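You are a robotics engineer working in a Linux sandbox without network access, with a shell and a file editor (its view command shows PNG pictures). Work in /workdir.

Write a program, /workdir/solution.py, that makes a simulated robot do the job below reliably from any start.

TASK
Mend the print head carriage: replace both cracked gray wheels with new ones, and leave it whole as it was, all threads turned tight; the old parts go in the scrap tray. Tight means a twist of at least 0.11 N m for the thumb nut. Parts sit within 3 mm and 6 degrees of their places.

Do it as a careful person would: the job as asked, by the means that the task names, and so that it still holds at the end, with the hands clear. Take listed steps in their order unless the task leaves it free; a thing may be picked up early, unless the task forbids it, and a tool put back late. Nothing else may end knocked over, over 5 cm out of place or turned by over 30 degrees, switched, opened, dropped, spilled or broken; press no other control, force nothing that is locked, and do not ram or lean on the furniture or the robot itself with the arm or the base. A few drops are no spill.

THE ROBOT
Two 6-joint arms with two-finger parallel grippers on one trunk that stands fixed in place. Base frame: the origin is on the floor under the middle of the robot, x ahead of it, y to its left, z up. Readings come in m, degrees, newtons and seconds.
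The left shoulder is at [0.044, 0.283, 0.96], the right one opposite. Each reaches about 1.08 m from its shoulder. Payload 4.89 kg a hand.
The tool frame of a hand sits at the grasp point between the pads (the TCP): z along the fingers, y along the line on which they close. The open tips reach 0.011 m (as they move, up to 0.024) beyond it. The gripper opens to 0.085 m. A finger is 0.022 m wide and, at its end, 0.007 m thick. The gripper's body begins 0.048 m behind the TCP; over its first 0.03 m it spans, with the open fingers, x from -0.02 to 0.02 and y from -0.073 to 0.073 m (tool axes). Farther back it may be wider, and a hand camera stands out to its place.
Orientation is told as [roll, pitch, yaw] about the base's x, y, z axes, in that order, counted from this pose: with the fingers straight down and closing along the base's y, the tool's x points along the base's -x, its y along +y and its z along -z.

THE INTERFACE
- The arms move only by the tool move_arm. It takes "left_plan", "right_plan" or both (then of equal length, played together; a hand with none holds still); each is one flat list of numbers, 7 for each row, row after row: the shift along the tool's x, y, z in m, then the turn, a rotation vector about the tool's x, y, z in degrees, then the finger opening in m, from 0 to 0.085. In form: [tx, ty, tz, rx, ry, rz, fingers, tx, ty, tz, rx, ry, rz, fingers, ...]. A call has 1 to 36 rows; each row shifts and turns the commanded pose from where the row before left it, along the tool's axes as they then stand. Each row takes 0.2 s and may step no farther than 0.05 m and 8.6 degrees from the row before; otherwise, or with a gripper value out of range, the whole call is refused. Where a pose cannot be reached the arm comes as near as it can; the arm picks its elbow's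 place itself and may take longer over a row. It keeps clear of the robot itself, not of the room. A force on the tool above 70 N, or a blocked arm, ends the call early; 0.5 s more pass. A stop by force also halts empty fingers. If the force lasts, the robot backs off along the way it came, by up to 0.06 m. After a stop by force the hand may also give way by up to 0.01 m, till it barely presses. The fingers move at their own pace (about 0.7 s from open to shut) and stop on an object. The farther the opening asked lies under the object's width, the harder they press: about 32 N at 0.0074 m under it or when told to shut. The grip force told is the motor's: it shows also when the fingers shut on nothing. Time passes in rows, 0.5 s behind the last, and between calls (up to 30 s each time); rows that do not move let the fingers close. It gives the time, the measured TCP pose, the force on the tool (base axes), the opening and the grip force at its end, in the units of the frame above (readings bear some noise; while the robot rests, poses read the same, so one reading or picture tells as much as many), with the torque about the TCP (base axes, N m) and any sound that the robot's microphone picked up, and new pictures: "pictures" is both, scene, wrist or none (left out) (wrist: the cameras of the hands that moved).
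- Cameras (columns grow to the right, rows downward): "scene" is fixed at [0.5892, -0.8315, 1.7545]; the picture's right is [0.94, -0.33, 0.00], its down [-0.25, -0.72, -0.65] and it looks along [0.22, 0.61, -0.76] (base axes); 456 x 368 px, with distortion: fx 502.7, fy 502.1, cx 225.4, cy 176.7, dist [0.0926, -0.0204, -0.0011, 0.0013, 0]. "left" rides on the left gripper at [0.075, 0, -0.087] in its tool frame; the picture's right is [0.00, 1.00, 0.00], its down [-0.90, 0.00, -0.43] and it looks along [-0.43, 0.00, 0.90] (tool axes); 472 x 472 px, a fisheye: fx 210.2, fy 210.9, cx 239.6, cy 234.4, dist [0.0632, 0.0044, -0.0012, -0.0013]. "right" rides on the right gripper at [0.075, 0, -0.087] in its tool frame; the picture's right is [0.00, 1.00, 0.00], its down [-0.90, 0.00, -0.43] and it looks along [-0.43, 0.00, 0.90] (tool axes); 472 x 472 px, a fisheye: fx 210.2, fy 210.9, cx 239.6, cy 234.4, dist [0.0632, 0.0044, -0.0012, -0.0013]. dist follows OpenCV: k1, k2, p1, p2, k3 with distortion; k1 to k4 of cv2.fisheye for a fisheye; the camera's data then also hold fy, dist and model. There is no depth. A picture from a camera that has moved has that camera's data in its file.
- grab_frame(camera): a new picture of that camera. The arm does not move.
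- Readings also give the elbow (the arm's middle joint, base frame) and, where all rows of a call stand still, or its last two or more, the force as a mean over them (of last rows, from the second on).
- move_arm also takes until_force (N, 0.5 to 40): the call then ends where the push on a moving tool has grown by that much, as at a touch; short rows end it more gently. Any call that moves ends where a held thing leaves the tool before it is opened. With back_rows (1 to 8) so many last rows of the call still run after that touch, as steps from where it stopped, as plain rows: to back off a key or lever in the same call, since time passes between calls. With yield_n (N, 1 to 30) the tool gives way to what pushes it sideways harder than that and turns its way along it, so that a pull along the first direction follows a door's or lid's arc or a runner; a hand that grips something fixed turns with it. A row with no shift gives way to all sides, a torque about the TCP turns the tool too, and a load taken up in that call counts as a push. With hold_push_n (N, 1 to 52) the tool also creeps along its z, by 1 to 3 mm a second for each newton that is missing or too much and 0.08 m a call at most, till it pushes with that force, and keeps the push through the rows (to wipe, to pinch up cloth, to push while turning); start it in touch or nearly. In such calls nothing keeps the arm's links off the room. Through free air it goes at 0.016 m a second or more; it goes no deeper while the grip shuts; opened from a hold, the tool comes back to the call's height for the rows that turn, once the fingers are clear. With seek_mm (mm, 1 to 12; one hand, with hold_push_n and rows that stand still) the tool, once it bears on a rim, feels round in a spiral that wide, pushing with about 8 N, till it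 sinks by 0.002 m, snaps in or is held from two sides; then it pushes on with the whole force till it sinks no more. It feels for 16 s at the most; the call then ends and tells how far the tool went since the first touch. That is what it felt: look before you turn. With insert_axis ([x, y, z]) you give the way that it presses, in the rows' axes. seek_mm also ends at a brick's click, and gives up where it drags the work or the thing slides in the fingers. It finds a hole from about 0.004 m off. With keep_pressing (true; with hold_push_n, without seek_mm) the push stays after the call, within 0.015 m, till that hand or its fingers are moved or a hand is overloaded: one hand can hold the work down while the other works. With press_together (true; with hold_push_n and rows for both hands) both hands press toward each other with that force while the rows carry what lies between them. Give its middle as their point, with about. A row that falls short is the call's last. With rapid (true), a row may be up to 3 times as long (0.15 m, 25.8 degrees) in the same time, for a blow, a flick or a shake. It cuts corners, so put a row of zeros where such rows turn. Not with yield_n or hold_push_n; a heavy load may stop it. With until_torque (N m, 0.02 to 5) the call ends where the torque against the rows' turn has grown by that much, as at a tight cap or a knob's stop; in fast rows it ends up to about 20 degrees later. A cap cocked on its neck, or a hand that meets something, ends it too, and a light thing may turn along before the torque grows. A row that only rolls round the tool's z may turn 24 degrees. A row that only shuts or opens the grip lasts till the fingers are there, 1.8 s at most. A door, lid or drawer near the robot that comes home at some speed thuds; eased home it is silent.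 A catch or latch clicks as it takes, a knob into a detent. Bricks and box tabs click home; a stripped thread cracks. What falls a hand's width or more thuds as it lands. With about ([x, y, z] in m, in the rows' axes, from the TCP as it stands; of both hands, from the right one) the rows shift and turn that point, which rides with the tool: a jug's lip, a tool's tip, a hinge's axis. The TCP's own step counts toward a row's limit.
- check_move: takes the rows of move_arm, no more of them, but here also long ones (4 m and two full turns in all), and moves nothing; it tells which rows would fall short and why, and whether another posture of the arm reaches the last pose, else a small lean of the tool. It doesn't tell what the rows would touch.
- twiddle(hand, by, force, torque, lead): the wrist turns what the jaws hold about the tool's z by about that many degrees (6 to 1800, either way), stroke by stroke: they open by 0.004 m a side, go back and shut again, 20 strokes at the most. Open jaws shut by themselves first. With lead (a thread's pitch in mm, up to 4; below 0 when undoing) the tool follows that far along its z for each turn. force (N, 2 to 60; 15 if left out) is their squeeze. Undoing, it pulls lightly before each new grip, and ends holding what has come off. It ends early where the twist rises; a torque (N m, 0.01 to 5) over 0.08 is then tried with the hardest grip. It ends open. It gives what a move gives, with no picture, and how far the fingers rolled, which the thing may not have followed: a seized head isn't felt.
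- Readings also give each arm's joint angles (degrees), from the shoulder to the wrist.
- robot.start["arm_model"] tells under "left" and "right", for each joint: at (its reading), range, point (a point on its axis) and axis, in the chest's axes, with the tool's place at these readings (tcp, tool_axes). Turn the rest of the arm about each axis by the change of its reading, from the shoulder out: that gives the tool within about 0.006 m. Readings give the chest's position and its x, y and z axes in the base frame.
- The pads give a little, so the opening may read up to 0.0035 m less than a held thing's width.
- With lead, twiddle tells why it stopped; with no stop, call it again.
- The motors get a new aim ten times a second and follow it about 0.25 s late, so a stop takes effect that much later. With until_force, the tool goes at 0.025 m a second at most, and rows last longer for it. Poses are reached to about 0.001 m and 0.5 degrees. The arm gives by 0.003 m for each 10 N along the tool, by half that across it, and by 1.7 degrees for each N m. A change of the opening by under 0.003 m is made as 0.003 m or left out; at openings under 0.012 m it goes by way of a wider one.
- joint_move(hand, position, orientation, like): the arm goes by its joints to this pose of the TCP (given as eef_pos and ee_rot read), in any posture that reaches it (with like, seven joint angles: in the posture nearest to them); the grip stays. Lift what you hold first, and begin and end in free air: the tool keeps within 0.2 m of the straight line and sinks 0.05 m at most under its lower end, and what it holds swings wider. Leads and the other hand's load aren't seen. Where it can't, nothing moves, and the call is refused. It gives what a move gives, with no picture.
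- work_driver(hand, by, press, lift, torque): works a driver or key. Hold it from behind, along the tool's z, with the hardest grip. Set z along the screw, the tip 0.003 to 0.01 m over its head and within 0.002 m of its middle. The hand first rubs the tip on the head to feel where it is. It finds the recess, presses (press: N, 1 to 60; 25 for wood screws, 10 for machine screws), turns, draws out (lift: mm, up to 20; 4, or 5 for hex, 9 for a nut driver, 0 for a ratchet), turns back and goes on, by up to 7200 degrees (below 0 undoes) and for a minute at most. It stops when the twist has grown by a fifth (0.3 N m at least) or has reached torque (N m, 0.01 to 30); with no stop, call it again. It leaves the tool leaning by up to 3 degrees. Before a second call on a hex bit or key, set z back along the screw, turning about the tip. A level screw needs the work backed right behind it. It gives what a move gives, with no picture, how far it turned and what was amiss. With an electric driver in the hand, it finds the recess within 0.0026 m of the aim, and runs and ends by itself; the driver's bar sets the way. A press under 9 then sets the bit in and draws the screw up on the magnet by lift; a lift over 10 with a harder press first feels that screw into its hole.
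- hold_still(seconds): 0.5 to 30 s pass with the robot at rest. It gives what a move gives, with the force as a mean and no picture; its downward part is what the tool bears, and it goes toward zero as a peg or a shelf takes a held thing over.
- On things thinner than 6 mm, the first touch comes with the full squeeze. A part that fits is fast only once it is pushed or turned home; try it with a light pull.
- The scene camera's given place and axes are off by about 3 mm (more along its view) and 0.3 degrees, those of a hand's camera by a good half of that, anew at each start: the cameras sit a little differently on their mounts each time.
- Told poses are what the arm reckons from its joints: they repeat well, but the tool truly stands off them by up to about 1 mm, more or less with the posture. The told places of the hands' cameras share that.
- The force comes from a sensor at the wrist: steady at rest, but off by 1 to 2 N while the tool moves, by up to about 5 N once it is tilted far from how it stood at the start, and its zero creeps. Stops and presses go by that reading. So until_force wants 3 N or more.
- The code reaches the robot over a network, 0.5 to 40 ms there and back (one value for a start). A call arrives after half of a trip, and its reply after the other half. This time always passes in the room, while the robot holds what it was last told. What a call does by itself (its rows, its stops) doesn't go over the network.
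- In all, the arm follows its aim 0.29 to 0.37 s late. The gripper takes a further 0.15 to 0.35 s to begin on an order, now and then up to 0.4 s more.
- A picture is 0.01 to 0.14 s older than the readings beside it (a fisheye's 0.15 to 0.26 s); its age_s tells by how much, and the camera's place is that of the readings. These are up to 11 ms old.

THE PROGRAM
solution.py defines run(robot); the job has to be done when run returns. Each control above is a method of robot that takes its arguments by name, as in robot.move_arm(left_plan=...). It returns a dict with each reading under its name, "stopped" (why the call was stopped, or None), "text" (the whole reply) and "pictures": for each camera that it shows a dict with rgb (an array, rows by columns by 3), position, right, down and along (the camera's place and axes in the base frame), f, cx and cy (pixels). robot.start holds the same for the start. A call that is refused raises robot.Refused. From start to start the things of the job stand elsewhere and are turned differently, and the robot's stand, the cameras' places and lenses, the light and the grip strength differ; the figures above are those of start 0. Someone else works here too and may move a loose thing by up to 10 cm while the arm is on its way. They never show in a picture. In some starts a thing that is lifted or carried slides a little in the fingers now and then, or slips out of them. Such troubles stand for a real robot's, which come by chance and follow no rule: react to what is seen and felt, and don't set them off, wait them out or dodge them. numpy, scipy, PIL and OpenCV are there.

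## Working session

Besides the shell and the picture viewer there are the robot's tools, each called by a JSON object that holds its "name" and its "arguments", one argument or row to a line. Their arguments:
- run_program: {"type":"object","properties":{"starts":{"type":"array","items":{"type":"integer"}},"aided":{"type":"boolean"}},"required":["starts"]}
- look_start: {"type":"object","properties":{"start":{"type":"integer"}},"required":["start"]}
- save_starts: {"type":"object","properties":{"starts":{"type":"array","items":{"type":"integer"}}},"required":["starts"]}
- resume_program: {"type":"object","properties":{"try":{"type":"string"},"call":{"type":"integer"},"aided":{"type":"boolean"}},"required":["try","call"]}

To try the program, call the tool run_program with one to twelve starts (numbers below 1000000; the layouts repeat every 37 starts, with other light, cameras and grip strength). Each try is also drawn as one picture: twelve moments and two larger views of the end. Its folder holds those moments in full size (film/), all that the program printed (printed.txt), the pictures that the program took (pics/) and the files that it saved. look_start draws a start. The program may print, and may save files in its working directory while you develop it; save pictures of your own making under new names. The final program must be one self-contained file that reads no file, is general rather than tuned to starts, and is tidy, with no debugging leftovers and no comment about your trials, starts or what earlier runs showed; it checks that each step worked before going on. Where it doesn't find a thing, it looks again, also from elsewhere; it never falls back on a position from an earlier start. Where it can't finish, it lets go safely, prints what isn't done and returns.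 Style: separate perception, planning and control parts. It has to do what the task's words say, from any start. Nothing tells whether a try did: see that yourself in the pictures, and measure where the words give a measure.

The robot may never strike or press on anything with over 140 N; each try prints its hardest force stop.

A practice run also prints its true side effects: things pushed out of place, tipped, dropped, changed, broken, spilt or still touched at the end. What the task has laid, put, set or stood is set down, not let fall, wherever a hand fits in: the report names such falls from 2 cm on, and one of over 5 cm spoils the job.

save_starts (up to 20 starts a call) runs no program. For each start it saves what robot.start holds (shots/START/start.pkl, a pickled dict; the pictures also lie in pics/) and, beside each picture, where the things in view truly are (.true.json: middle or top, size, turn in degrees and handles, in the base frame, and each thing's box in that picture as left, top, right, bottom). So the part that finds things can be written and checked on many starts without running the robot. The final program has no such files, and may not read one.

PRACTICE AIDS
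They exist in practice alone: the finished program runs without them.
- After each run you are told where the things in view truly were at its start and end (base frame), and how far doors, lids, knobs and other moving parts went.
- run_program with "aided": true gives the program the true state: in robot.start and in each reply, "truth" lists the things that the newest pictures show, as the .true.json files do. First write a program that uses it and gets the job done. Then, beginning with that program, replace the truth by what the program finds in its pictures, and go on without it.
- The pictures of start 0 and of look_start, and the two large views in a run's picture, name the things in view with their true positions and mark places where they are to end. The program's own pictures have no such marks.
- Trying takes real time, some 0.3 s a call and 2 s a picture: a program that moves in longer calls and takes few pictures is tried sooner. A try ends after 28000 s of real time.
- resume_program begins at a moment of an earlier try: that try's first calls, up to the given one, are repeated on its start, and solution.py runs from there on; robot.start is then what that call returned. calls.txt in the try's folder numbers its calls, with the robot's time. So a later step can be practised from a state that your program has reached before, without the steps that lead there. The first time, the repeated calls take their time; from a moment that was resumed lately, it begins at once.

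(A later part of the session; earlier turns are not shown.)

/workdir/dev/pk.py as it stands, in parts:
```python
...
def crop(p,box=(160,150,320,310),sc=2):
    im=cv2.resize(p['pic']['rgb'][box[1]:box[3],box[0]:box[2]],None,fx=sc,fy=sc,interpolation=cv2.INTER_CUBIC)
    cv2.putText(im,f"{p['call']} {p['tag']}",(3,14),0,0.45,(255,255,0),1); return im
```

{"name": "run_program", "arguments": {
  "starts": [98,99,100,101,102,103,104,105,106,107,108,109]
}}

```text
start 98: the program ran to its end; ended at 1347 s after 751 calls; force stops 0; side effects: none; picture: runs/034_start98/film.png
truly, at the start (base frame, m): print head carriage middle [0.843, 0.082, 0.769], turned -133.0 degrees; roller wheel middle [0.807, 0.326, 0.745], turned -111.0 degrees; roller wheel middle [0.835, 0.46, 0.745], turned -37.0 degrees; roller wheel middle [0.828, 0.096, 0.764], turned -133.0 degrees; front plate middle [0.843, 0.082, 0.79], turned -133.0 degrees; thumb nut middle [0.876, 0.089, 0.79], turned -133.0 degrees; thumb nut middle [0.838, 0.048, 0.79], turned -133.0 degrees; thumb nut middle [0.828, 0.096, 0.79], turned -133.0 degrees; cracked gray wheel middle [0.876, 0.089, 0.764], turned -133.0 degrees; cracked gray wheel middle [0.838, 0.048, 0.764], turned -133.0 degrees; scrap tray inside top [0.84, -0.09, 0.744], turned -90.0 degrees
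truly, at the end (base frame, m): print head carriage middle [0.842, 0.082, 0.769], turned -133.0 degrees; roller wheel middle [0.876, 0.088, 0.764], turned -131.0 degrees; brass spacer middle [0.838, 0.047, 0.754], turned -133.0 degrees; roller wheel middle [0.838, 0.048, 0.764], turned -33.0 degrees; front plate middle [0.842, 0.082, 0.79], turned -133.0 degrees; thumb nut middle [0.876, 0.089, 0.791], turned -31.0 degrees; thumb nut middle [0.838, 0.048, 0.79], turned 97.0 degrees; thumb nut middle [0.827, 0.096, 0.79], turned -59.0 degrees; cracked gray wheel middle [0.826, -0.082, 0.749], turned -24.0 degrees; cracked gray wheel middle [0.854, -0.095, 0.749], turned -55.0 degrees; scrap tray inside top [0.84, -0.09, 0.744], turned -90.0 degrees
The carriage is mended.

start 99: the program ran to its end; ended at 1358 s after 794 calls; force stops 0; side effects: none; picture: runs/034_start99/film.png
truly, at the start (base frame, m): print head carriage middle [0.726, 0.059, 0.769], turned -101.0 degrees; brass spacer middle [0.751, 0.083, 0.754], turned -101.0 degrees; roller wheel middle [0.938, 0.175, 0.745], turned -123.0 degrees; aluminum spacer middle [0.751, 0.083, 0.775], turned -101.0 degrees; roller wheel middle [0.907, 0.099, 0.745], turned 86.0 degrees; brass spacer middle [0.706, 0.063, 0.754], turned -101.0 degrees; roller wheel middle [0.706, 0.063, 0.764], turned -101.0 degrees; aluminum spacer middle [0.706, 0.063, 0.775], turned -101.0 degrees; front plate middle [0.726, 0.059, 0.79], turned -101.0 degrees; thumb nut middle [0.751, 0.083, 0.79], turned -101.0 degrees; thumb nut middle [0.741, 0.028, 0.79], turned -101.0 degrees; thumb nut middle [0.706, 0.063, 0.79], turned -101.0 degrees; cracked gray wheel middle [0.751, 0.083, 0.764],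 turned -101.0 degrees; cracked gray wheel middle [0.741, 0.028, 0.764], turned -101.0 degrees; scrap tray inside top [0.903, -0.044, 0.744], turned 24.0 degrees
truly, at the end (base frame, m): print head carriage middle [0.728, 0.059, 0.769], turned -100.0 degrees; brass spacer middle [0.752, 0.083, 0.754], turned -102.0 degrees; roller wheel middle [0.752, 0.083, 0.764], turned 78.0 degrees; aluminum spacer middle [0.752, 0.083, 0.775], turned -138.0 degrees; roller wheel middle [0.742, 0.028, 0.764], turned -33.0 degrees; brass spacer middle [0.708, 0.063, 0.754], turned -101.0 degrees; roller wheel middle [0.708, 0.063, 0.764], turned -101.0 degrees; aluminum spacer middle [0.708, 0.063, 0.775], turned -101.0 degrees; front plate middle [0.727, 0.059, 0.79], turned -101.0 degrees; thumb nut middle [0.753, 0.083, 0.79], turned 107.0 degrees; thumb nut middle [0.743, 0.028, 0.79], turned 57.0 degrees; thumb nut middle [0.708, 0.063, 0.791], turned 118.0 degrees; cracked gray wheel middle [0.891, -0.037, 0.749], turned -172.0 degrees; cracked gray wheel middle [0.915, -0.047, 0.749], turned 159.0 degrees; scrap tray inside top [0.903, -0.043, 0.744], turned 23.0 degrees
The carriage is mended.

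start 100: the program ran to its end; ended at 1326 s after 741 calls; force stops 0; side effects: none; picture: runs/034_start100/film.png
truly, at the start (base frame, m): print head carriage middle [0.79, 0.371, 0.769], turned -109.0 degrees; roller wheel middle [0.78, 0.217, 0.745], turned -114.0 degrees; roller wheel middle [0.912, 0.105, 0.745], turned 137.0 degrees; roller wheel middle [0.77, 0.378, 0.764], turned -109.0 degrees; front plate middle [0.789, 0.371, 0.79], turned -109.0 degrees; thumb nut middle [0.818, 0.391, 0.79], turned -109.0 degrees; thumb nut middle [0.799, 0.338, 0.79], turned -109.0 degrees; thumb nut middle [0.77, 0.378, 0.79], turned -109.0 degrees; cracked gray wheel middle [0.818, 0.391, 0.764], turned -109.0 degrees; cracked gray wheel middle [0.799, 0.338, 0.764], turned -109.0 degrees; scrap tray inside top [0.84, -0.09, 0.744], turned -90.0 degrees; scrap tray middle [0.84, -0.09, 0.751], turned -90.0 degrees
truly, at the end (base frame, m): print head carriage middle [0.789, 0.371, 0.769], turned -110.0 degrees; roller wheel middle [0.818, 0.391, 0.764], turned -100.0 degrees; roller wheel middle [0.799, 0.338, 0.764], turned -169.0 degrees; roller wheel middle [0.769, 0.378, 0.764], turned -109.0 degrees; front plate middle [0.789, 0.371, 0.79], turned -110.0 degrees; thumb nut middle [0.817, 0.391, 0.79], turned -86.0 degrees; thumb nut middle [0.798, 0.338, 0.79], turned 115.0 degrees; thumb nut middle [0.77, 0.378, 0.791], turned -123.0 degrees; cracked gray wheel middle [0.832, -0.084, 0.749], turned -24.0 degrees; cracked gray wheel middle [0.853, -0.094, 0.749], turned -56.0 degrees; scrap tray inside top [0.84, -0.09, 0.744], turned -90.0 degrees
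The carriage is mended.

start 101: the program ran to its end; ended at 1417 s after 792 calls; force stops 0; side effects: none; picture: runs/034_start101/film.png
truly, at the start (base frame, m): print head carriage middle [0.847, 0.032, 0.769], turned -7.0 degrees; roller wheel middle [0.808, 0.305, 0.745], turned 48.0 degrees; roller wheel middle [0.905, 0.257, 0.745], turned -100.0 degrees; roller wheel middle [0.845, 0.011, 0.764], turned -7.0 degrees; front plate middle [0.847, 0.032, 0.79], turned -7.0 degrees; thumb nut middle [0.821, 0.055, 0.79], turned -7.0 degrees; thumb nut middle [0.877, 0.049, 0.79], turned -7.0 degrees; thumb nut middle [0.845, 0.011, 0.79], turned -7.0 degrees; cracked gray wheel middle [0.821, 0.055, 0.764], turned -7.0 degrees; cracked gray wheel middle [0.877, 0.049, 0.764], turned -7.0 degrees; scrap tray inside top [0.94, -0.09, 0.744], turned -90.0 degrees; scrap tray middle [0.94, -0.09, 0.751], turned -90.0 degrees
truly, at the end (base frame, m): print head carriage middle [0.846, 0.032, 0.769], turned -7.0 degrees; roller wheel middle [0.821, 0.055, 0.764], turned -21.0 degrees; roller wheel middle [0.876, 0.049, 0.764], turned -127.0 degrees; brass spacer middle [0.844, 0.012, 0.754], turned -6.0 degrees; roller wheel middle [0.844, 0.012, 0.764], turned -6.0 degrees; aluminum spacer middle [0.844, 0.012, 0.775], turned -7.0 degrees; front plate middle [0.846, 0.032, 0.79], turned -7.0 degrees; thumb nut middle [0.821, 0.055, 0.791], turned 24.0 degrees; thumb nut middle [0.877, 0.049, 0.79], turned -139.0 degrees; thumb nut middle [0.844, 0.012, 0.791], turned -39.0 degrees; cracked gray wheel middle [0.931, -0.093, 0.749], turned 153.0 degrees; cracked gray wheel middle [0.956, -0.086, 0.749], turned 151.0 degrees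; scrap tray inside top [0.94, -0.09, 0.744], turned -90.0 degrees
The carriage is mended.

start 102: the program ran to its end; ended at 1500 s after 844 calls; force stops 0; side effects: none; picture: runs/034_start102/film.png
truly, at the start (base frame, m): print head carriage middle [0.808, 0.002, 0.769], turned -53.0 degrees; roller wheel middle [0.779, 0.269, 0.745], turned -71.0 degrees; roller wheel middle [0.902, 0.382, 0.745], turned -19.0 degrees; roller wheel middle [0.792, -0.011, 0.764], turned -53.0 degrees; front plate middle [0.808, 0.002, 0.79], turned -53.0 degrees; thumb nut middle [0.807, 0.036, 0.79], turned -53.0 degrees; thumb nut middle [0.841, -0.008, 0.79], turned -53.0 degrees; thumb nut middle [0.792, -0.011, 0.79], turned -53.0 degrees; cracked gray wheel middle [0.807, 0.036, 0.764], turned -53.0 degrees; cracked gray wheel middle [0.841, -0.008, 0.764], turned -53.0 degrees; scrap tray inside top [0.79, -0.19, 0.744], turned -90.0 degrees; scrap tray middle [0.79, -0.19, 0.751], turned -90.0 degrees
truly, at the end (base frame, m): print head carriage middle [0.808, 0.001, 0.769], turned -53.0 degrees; brass spacer middle [0.808, 0.036, 0.754], turned -53.0 degrees; roller wheel middle [0.841, -0.009, 0.764], turned -169.0 degrees; aluminum spacer middle [0.808, 0.036, 0.775], turned -92.0 degrees; brass spacer middle [0.841, -0.009, 0.754], turned -53.0 degrees; roller wheel middle [0.808, 0.036, 0.764], turned -156.0 degrees; aluminum spacer middle [0.841, -0.009, 0.775], turned -104.0 degrees; brass spacer middle [0.792, -0.011, 0.754], turned -53.0 degrees; roller wheel middle [0.792, -0.011, 0.764], turned -53.0 degrees; aluminum spacer middle [0.792, -0.011, 0.775], turned -53.0 degrees; front plate middle [0.808, 0.001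, 0.79], turned -52.0 degrees; thumb nut middle [0.807, 0.036, 0.79], turned -63.0 degrees; thumb nut middle [0.841, -0.009, 0.791], turned 4.0 degrees; thumb nut middle [0.792, -0.011, 0.791], turned -3.0 degrees; cracked gray wheel middle [0.78, -0.192, 0.749], turned 23.0 degrees; cracked gray wheel middle [0.807, -0.188, 0.749], turned -9.0 degrees
Trying again: the fingers missed the new wheel
The carriage is mended.

start 103: the program ran to its end; ended at 1463 s after 857 calls; force stops 0; side effects: none; picture: runs/034_start103/film.png
truly, at the start (base frame, m): print head carriage middle [0.827, 0.142, 0.769], turned -6.0 degrees; roller wheel middle [0.796, 0.236, 0.745], turned 112.0 degrees; roller wheel middle [0.92, 0.244, 0.745], turned -113.0 degrees; roller wheel middle [0.825, 0.122, 0.764], turned -6.0 degrees; aluminum spacer middle [0.825, 0.122, 0.775], turned -6.0 degrees; front plate middle [0.827, 0.142, 0.79], turned -6.0 degrees; thumb nut middle [0.801, 0.165, 0.79], turned -6.0 degrees; thumb nut middle [0.857, 0.159, 0.79], turned -6.0 degrees; thumb nut middle [0.825, 0.122, 0.79], turned -6.0 degrees; cracked gray wheel middle [0.801, 0.165, 0.764], turned -6.0 degrees; cracked gray wheel middle [0.857, 0.159, 0.764], turned -6.0 degrees; scrap tray inside top [0.84, -0.04, 0.744], turned -90.0 degrees; scrap tray middle [0.84, -0.04, 0.751], turned -90.0 degrees
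truly, at the end (base frame, m): print head carriage middle [0.827, 0.143, 0.769], turned -6.0 degrees; roller wheel middle [0.801, 0.165, 0.764], turned 51.0 degrees; roller wheel middle [0.857, 0.16, 0.764], turned -145.0 degrees; roller wheel middle [0.824, 0.122, 0.764], turned -6.0 degrees; front plate middle [0.827, 0.142, 0.79], turned -6.0 degrees; thumb nut middle [0.801, 0.165, 0.79], turned 100.0 degrees; thumb nut middle [0.856, 0.16, 0.79], turned 74.0 degrees; thumb nut middle [0.825, 0.122, 0.79], turned 6.0 degrees; cracked gray wheel middle [0.83, -0.039, 0.749], turned -7.0 degrees; cracked gray wheel middle [0.856, -0.047, 0.749], turned 127.0 degrees; scrap tray inside top [0.84, -0.04, 0.744], turned -90.0 degrees
The carriage is mended.

start 104: the program ran to its end; ended at 1522 s after 897 calls; force stops 0; side effects: none; picture: runs/034_start104/film.png
truly, at the start (base frame, m): print head carriage middle [0.682, 0.226, 0.769], turned -115.0 degrees; brass spacer middle [0.712, 0.243, 0.754], turned -115.0 degrees; roller wheel middle [0.796, 0.307, 0.745], turned 124.0 degrees; aluminum spacer middle [0.712, 0.243, 0.775], turned -115.0 degrees; roller wheel middle [0.683, 0.475, 0.745], turned 37.0 degrees; brass spacer middle [0.663, 0.235, 0.754], turned -115.0 degrees; roller wheel middle [0.663, 0.235, 0.764], turned -115.0 degrees; aluminum spacer middle [0.663, 0.235, 0.775], turned -115.0 degrees; front plate middle [0.682, 0.226, 0.79], turned -115.0 degrees; thumb nut middle [0.712, 0.243, 0.79], turned -115.0 degrees; thumb nut middle [0.688, 0.192, 0.79], turned -115.0 degrees; thumb nut middle [0.663, 0.235, 0.79], turned -115.0 degrees; cracked gray wheel middle [0.712, 0.243, 0.764], turned -115.0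 degrees; cracked gray wheel middle [0.688, 0.192, 0.764], turned -115.0 degrees; scrap tray inside top [0.835, 0.088, 0.744], turned 2.0 degrees; scrap tray middle [0.835, 0.088, 0.751], turned 2.0 degrees
truly, at the end (base frame, m): print head carriage middle [0.681, 0.226, 0.769], turned -116.0 degrees; brass spacer middle [0.711, 0.243, 0.754], turned -116.0 degrees; roller wheel middle [0.711, 0.243, 0.764], turned 124.0 degrees; aluminum spacer middle [0.711, 0.243, 0.775], turned -153.0 degrees; roller wheel middle [0.687, 0.192, 0.764], turned -129.0 degrees; brass spacer middle [0.663, 0.235, 0.754], turned -115.0 degrees; roller wheel middle [0.663, 0.235, 0.764], turned -115.0 degrees; aluminum spacer middle [0.663, 0.235, 0.775], turned -115.0 degrees; front plate middle [0.681, 0.226, 0.79], turned -115.0 degrees; thumb nut middle [0.711, 0.243, 0.79], turned 174.0 degrees; thumb nut middle [0.687, 0.192, 0.791], turned -162.0 degrees; thumb nut middle [0.663, 0.235, 0.791], turned 24.0 degrees; cracked gray wheel middle [0.826, 0.092, 0.749], turned -178.0 degrees; cracked gray wheel middle [0.852, 0.085, 0.749], turned -30.0 degrees; scrap tray inside top [0.835, 0.088, 0.744], turned 2.0 degrees
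Trying again: the front plate slipped out of the fingers
Trying again: the thumb nut slipped out of the fingers
The carriage is mended.

start 105: the program ran to its end; ended at 1316 s after 750 calls; force stops 0; side effects: none; picture: runs/034_start105/film.png
truly, at the start (base frame, m): print head carriage middle [0.676, 0.077, 0.769], turned -114.0 degrees; roller wheel middle [0.796, 0.207, 0.745], turned 52.0 degrees; aluminum spacer middle [0.706, 0.095, 0.775], turned -114.0 degrees; roller wheel middle [0.653, 0.259, 0.745], turned -75.0 degrees; roller wheel middle [0.658, 0.086, 0.764], turned -114.0 degrees; aluminum spacer middle [0.658, 0.086, 0.775], turned -114.0 degrees; front plate middle [0.676, 0.078, 0.79], turned -114.0 degrees; thumb nut middle [0.706, 0.095, 0.79], turned -114.0 degrees; thumb nut middle [0.683, 0.044, 0.79], turned -114.0 degrees; thumb nut middle [0.658, 0.086, 0.79], turned -114.0 degrees; cracked gray wheel middle [0.706, 0.095, 0.764], turned -114.0 degrees; cracked gray wheel middle [0.683, 0.044, 0.764], turned -114.0 degrees; scrap tray inside top [0.79, -0.14, 0.744], turned -90.0 degrees; scrap tray middle [0.79, -0.14, 0.751], turned -90.0 degrees
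truly, at the end (base frame, m): print head carriage middle [0.677, 0.077, 0.769], turned -114.0 degrees; roller wheel middle [0.684, 0.044, 0.764], turned -84.0 degrees; aluminum spacer middle [0.706, 0.095, 0.775], turned -155.0 degrees; roller wheel middle [0.706, 0.095, 0.764], turned -67.0 degrees; roller wheel middle [0.658, 0.086, 0.764], turned -114.0 degrees; aluminum spacer middle [0.658, 0.086, 0.775], turned -114.0 degrees; front plate middle [0.677, 0.077, 0.79], turned -114.0 degrees; thumb nut middle [0.707, 0.095, 0.79], turned -25.0 degrees; thumb nut middle [0.684, 0.044, 0.791], turned -137.0 degrees; thumb nut middle [0.658, 0.086, 0.79], turned 20.0 degrees; cracked gray wheel middle [0.778, -0.133, 0.749], turned -29.0 degrees; cracked gray wheel middle [0.803, -0.15, 0.749], turned 150.0 degrees; scrap tray inside top [0.79, -0.14, 0.744], turned -90.0 degrees
The carriage is mended.

start 106: the program ran to its end; ended at 1323 s after 799 calls; force stops 0; side effects: none; picture: runs/034_start106/film.png
truly, at the start (base frame, m): print head carriage middle [0.744, 0.314, 0.769], turned -133.0 degrees; roller wheel middle [0.644, 0.047, 0.745], turned -165.0 degrees; roller wheel middle [0.78, 0.21, 0.745], turned -87.0 degrees; aluminum spacer middle [0.739, 0.28, 0.775], turned -133.0 degrees; roller wheel middle [0.729, 0.328, 0.764], turned -133.0 degrees; front plate middle [0.743, 0.314, 0.79], turned -133.0 degrees; thumb nut middle [0.777, 0.321, 0.79], turned -133.0 degrees; thumb nut middle [0.739, 0.28, 0.79], turned -133.0 degrees; thumb nut middle [0.729, 0.328, 0.79], turned -133.0 degrees; cracked gray wheel middle [0.777, 0.321, 0.764], turned -133.0 degrees; cracked gray wheel middle [0.739, 0.28, 0.764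], turned -133.0 degrees; scrap tray inside top [0.783, 0.04, 0.744], turned 74.0 degrees; scrap tray middle [0.783, 0.04, 0.751], turned 74.0 degrees
truly, at the end (base frame, m): print head carriage middle [0.744, 0.315, 0.769], turned -134.0 degrees; roller wheel middle [0.739, 0.28, 0.764], turned -129.0 degrees; brass spacer middle [0.739, 0.28, 0.754], turned -134.0 degrees; roller wheel middle [0.778, 0.321, 0.764], turned -96.0 degrees; aluminum spacer middle [0.739, 0.28, 0.775], turned 175.0 degrees; roller wheel middle [0.729, 0.329, 0.764], turned -133.0 degrees; front plate middle [0.743, 0.315, 0.79], turned -134.0 degrees; thumb nut middle [0.778, 0.321, 0.791], turned -122.0 degrees; thumb nut middle [0.739, 0.281, 0.79], turned -99.0 degrees; thumb nut middle [0.729, 0.329, 0.791], turned -168.0 degrees; cracked gray wheel middle [0.773, 0.045, 0.749], turned 178.0 degrees; cracked gray wheel middle [0.799, 0.037, 0.749], turned 146.0 degrees; scrap tray inside top [0.783, 0.04, 0.744], turned 74.0 degrees
The carriage is mended.

start 107: the program ran to its end; ended at 1225 s after 718 calls; force stops 0; side effects: none; picture: runs/034_start107/film.png
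truly, at the start (base frame, m): print head carriage middle [0.761, 0.071, 0.769], turned -84.0 degrees; roller wheel middle [0.904, 0.305, 0.745], turned -49.0 degrees; roller wheel middle [0.876, 0.422, 0.745], turned 65.0 degrees; roller wheel middle [0.741, 0.069, 0.764], turned -84.0 degrees; front plate middle [0.761, 0.071, 0.79], turned -84.0 degrees; thumb nut middle [0.778, 0.101, 0.79], turned -84.0 degrees; thumb nut middle [0.784, 0.045, 0.79], turned -84.0 degrees; thumb nut middle [0.741, 0.069, 0.79], turned -84.0 degrees; cracked gray wheel middle [0.778, 0.101, 0.764], turned -84.0 degrees; scrap tray inside top [0.84, -0.09, 0.744], turned -90.0 degrees
truly, at the end (base frame, m): print head carriage middle [0.761, 0.071, 0.769], turned -84.0 degrees; roller wheel middle [0.778, 0.101, 0.764], turned 163.0 degrees; roller wheel middle [0.783, 0.045, 0.764], turned -57.0 degrees; front plate middle [0.76, 0.071, 0.79], turned -85.0 degrees; thumb nut middle [0.778, 0.101, 0.791], turned 39.0 degrees; thumb nut middle [0.783, 0.045, 0.79], turned -130.0 degrees; thumb nut middle [0.74, 0.069, 0.79], turned -15.0 degrees; cracked gray wheel middle [0.827, -0.085, 0.749], turned -175.0 degrees; cracked gray wheel middle [0.853, -0.097, 0.749], turned 155.0 degrees; scrap tray inside top [0.84, -0.09, 0.744], turned -90.0 degrees
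The carriage is mended.

start 108: the program ran to its end; ended at 1463 s after 850 calls; force stops 0; side effects: none; picture: runs/034_start108/film.png
truly, at the start (base frame, m): print head carriage middle [0.769, 0.232, 0.769], turned -57.0 degrees; brass spacer middle [0.771, 0.267, 0.754], turned -57.0 degrees; roller wheel middle [0.859, 0.042, 0.745], turned -31.0 degrees; aluminum spacer middle [0.771, 0.267, 0.775], turned -57.0 degrees; roller wheel middle [0.915, 0.189, 0.745], turned 43.0 degrees; brass spacer middle [0.752, 0.221, 0.754], turned -57.0 degrees; roller wheel middle [0.752, 0.221, 0.764], turned -57.0 degrees; aluminum spacer middle [0.752, 0.221, 0.775], turned -57.0 degrees; front plate middle [0.769, 0.232, 0.79], turned -57.0 degrees; thumb nut middle [0.771, 0.267, 0.79], turned -57.0 degrees; thumb nut middle [0.801, 0.22, 0.79], turned -57.0 degrees; thumb nut middle [0.752, 0.221, 0.79], turned -57.0 degrees; cracked gray wheel middle [0.771, 0.267, 0.764], turned -57.0 degrees; cracked gray wheel middle [0.801, 0.22, 0.764], turned -57.0 degrees; scrap tray inside top [0.89, -0.14, 0.744], turned -90.0 degrees; scrap tray middle [0.89, -0.14, 0.751], turned -90.0 degrees
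truly, at the end (base frame, m): print head carriage middle [0.769, 0.232, 0.769], turned -58.0 degrees; brass spacer middle [0.77, 0.266, 0.754], turned -58.0 degrees; roller wheel middle [0.801, 0.219, 0.764], turned -101.0 degrees; aluminum spacer middle [0.771, 0.266, 0.775], turned -98.0 degrees; roller wheel middle [0.771, 0.266, 0.764], turned -68.0 degrees; brass spacer middle [0.751, 0.221, 0.754], turned -58.0 degrees; roller wheel middle [0.751, 0.221, 0.764], turned -58.0 degrees; aluminum spacer middle [0.751, 0.221, 0.775], turned -58.0 degrees; front plate middle [0.768, 0.232, 0.79], turned -58.0 degrees; thumb nut middle [0.771, 0.267, 0.791], turned 50.0 degrees; thumb nut middle [0.801, 0.219, 0.791], turned -104.0 degrees; thumb nut middle [0.751, 0.221, 0.79], turned 76.0 degrees; cracked gray wheel middle [0.879, -0.141, 0.749], turned -20.0 degrees; cracked gray wheel middle [0.906, -0.137, 0.749], turned -51.0 degrees; scrap tray inside top [0.89, -0.14, 0.744], turned -90.0 degrees
The carriage is mended.

start 109: the program ran to its end; ended at 1336 s after 793 calls; force stops 0; side effects: none; picture: runs/034_start109/film.png
truly, at the start (base frame, m): print head carriage middle [0.908, 0.129, 0.769], turned -123.0 degrees; brass spacer middle [0.941, 0.141, 0.754], turned -123.0 degrees; roller wheel middle [0.895, 0.288, 0.745], turned 73.0 degrees; aluminum spacer middle [0.941, 0.141, 0.775], turned -123.0 degrees; roller wheel middle [0.942, 0.372, 0.745], turned -150.0 degrees; brass spacer middle [0.891, 0.14, 0.754], turned -123.0 degrees; roller wheel middle [0.891, 0.14, 0.764], turned -123.0 degrees; aluminum spacer middle [0.891, 0.14, 0.775], turned -123.0 degrees; front plate middle [0.908, 0.129, 0.79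], turned -123.0 degrees; thumb nut middle [0.941, 0.141, 0.79], turned -123.0 degrees; thumb nut middle [0.91, 0.094, 0.79], turned -123.0 degrees; thumb nut middle [0.891, 0.14, 0.79], turned -123.0 degrees; cracked gray wheel middle [0.941, 0.141, 0.764], turned -123.0 degrees; cracked gray wheel middle [0.91, 0.094, 0.764], turned -123.0 degrees; scrap tray inside top [0.813, -0.006, 0.744], turned 5.0 degrees; scrap tray middle [0.813, -0.006, 0.751], turned 5.0 degrees
truly, at the end (base frame, m): print head carriage middle [0.908, 0.129, 0.769], turned -123.0 degrees; brass spacer middle [0.94, 0.141, 0.754], turned -124.0 degrees; roller wheel middle [0.909, 0.094, 0.764], turned 100.0 degrees; aluminum spacer middle [0.94, 0.141, 0.775], turned -157.0 degrees; brass spacer middle [0.909, 0.094, 0.754], turned -126.0 degrees; roller wheel middle [0.94, 0.141, 0.764], turned -157.0 degrees; brass spacer middle [0.891, 0.14, 0.754], turned -124.0 degrees; roller wheel middle [0.891, 0.14, 0.764], turned -124.0 degrees; aluminum spacer middle [0.891, 0.14, 0.775], turned -124.0 degrees; front plate middle [0.908, 0.129, 0.79], turned -123.0 degrees; thumb nut middle [0.94, 0.141, 0.791], turned 152.0 degrees; thumb nut middle [0.909, 0.094, 0.79], turned -175.0 degrees; thumb nut middle [0.891, 0.14, 0.791], turned -98.0 degrees; cracked gray wheel middle [0.805, -0.001, 0.749], turned 175.0 degrees; cracked gray wheel middle [0.83, -0.012, 0.749], turned 142.0 degrees; scrap tray inside top [0.813, -0.006, 0.744], turned 5.0 degrees
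The carriage is mended.
```

```bash
cd /workdir; cmp solution.py dev/solution_v5.py && cmp solution.py runs/034_start109/solution.py && echo "clean build = the one last run"
cat runs/031_start*/printed.txt runs/032_start*/printed.txt runs/034_start*/printed.txt | sort | uniq -c
grep -l "Trying" runs/031_start*/printed.txt runs/032_start*/printed.txt runs/034_start*/printed.txt | wc -l
grep -l "slipped" runs/031_start*/printed.txt runs/032_start*/printed.txt runs/034_start*/printed.txt
ls runs/034_start98/film
python - <<'E'
from PIL import Image, ImageDraw
import glob
W=Image.new('RGB',(4*456,3*368))
for i,s in enumerate(range(98,110)):
    im=Image.open(f'runs/034_start{s}/film.png').crop((996,400,1244,600)).resize((456,368),Image.LANCZOS)
    fs=sorted(glob.glob(f'runs/034_start{s}/film/*'))
    sc=[f for f in fs if Image.open(f).size==(456,368)]
    if sc: im=Image.open(sc[-1]).convert('RGB')
    ImageDraw.Draw(im).text((4,4),str(s),fill=(255,255,0))
    W.paste(im,((i%4)*456,(i//4)*368))
W.save('pics/ends034.png')
E
```

```text
clean build = the one last run
     36 The carriage is mended.
      1 Trying again: the cracked wheel slipped out of the fingers
      4 Trying again: the fingers missed the new wheel
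      1 Trying again: the fingers missed the spacer
      2 Trying again: the front plate slipped out of the fingers
      2 Trying again: the spacer slipped out of the fingers
      1 Trying again: the thumb nut does not get tight
      2 Trying again: the thumb nut slipped out of the fingers
      1 Trying again: the thumb nut takes the carriage with it
10
runs/031_start75/printed.txt
runs/031_start83/printed.txt
runs/032_start87/printed.txt
runs/032_start88/printed.txt
runs/034_start104/printed.txt
00_0s.png
01_47s.png
02_82s.png
03_139s.png
04_220s.png
05_312s.png
06_483s.png
07_632s.png
08_781s.png
09_963s.png
10_1127s.png
11_1347s.png
```

View /workdir/pics/ends034.png

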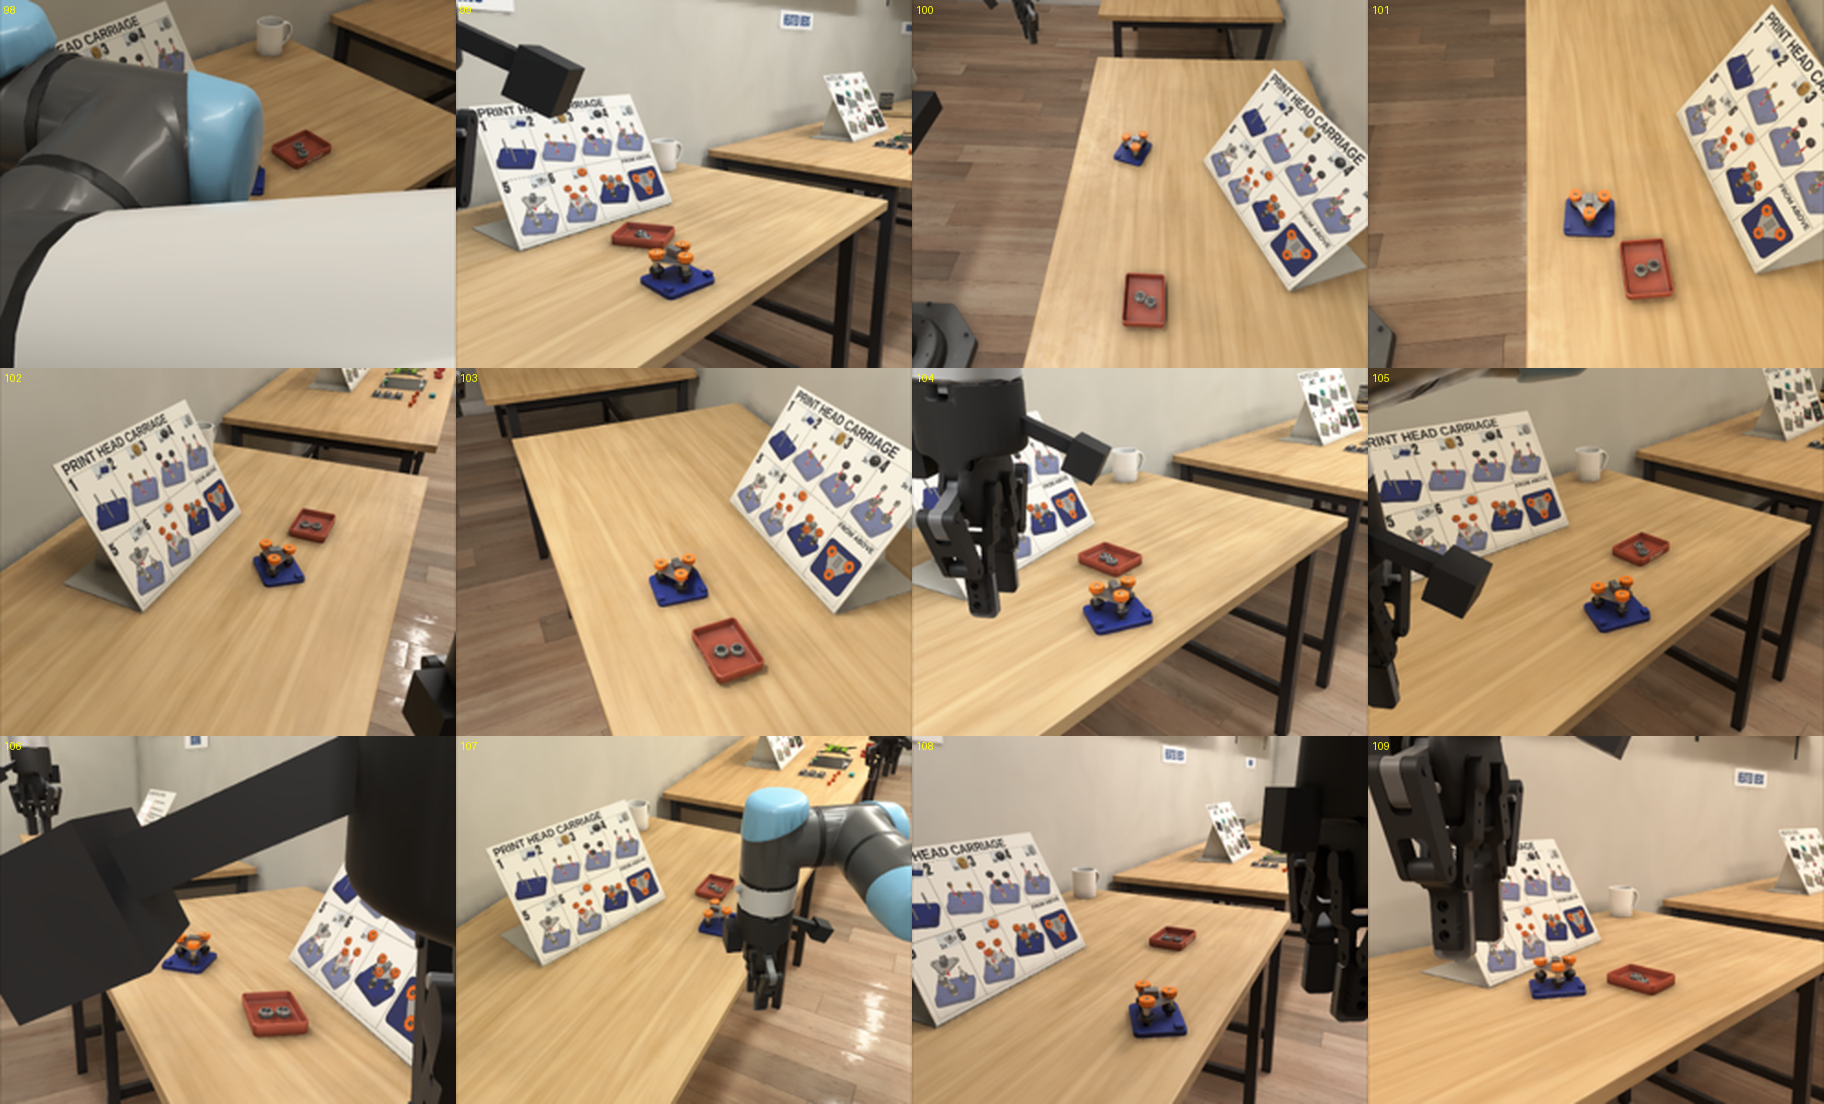

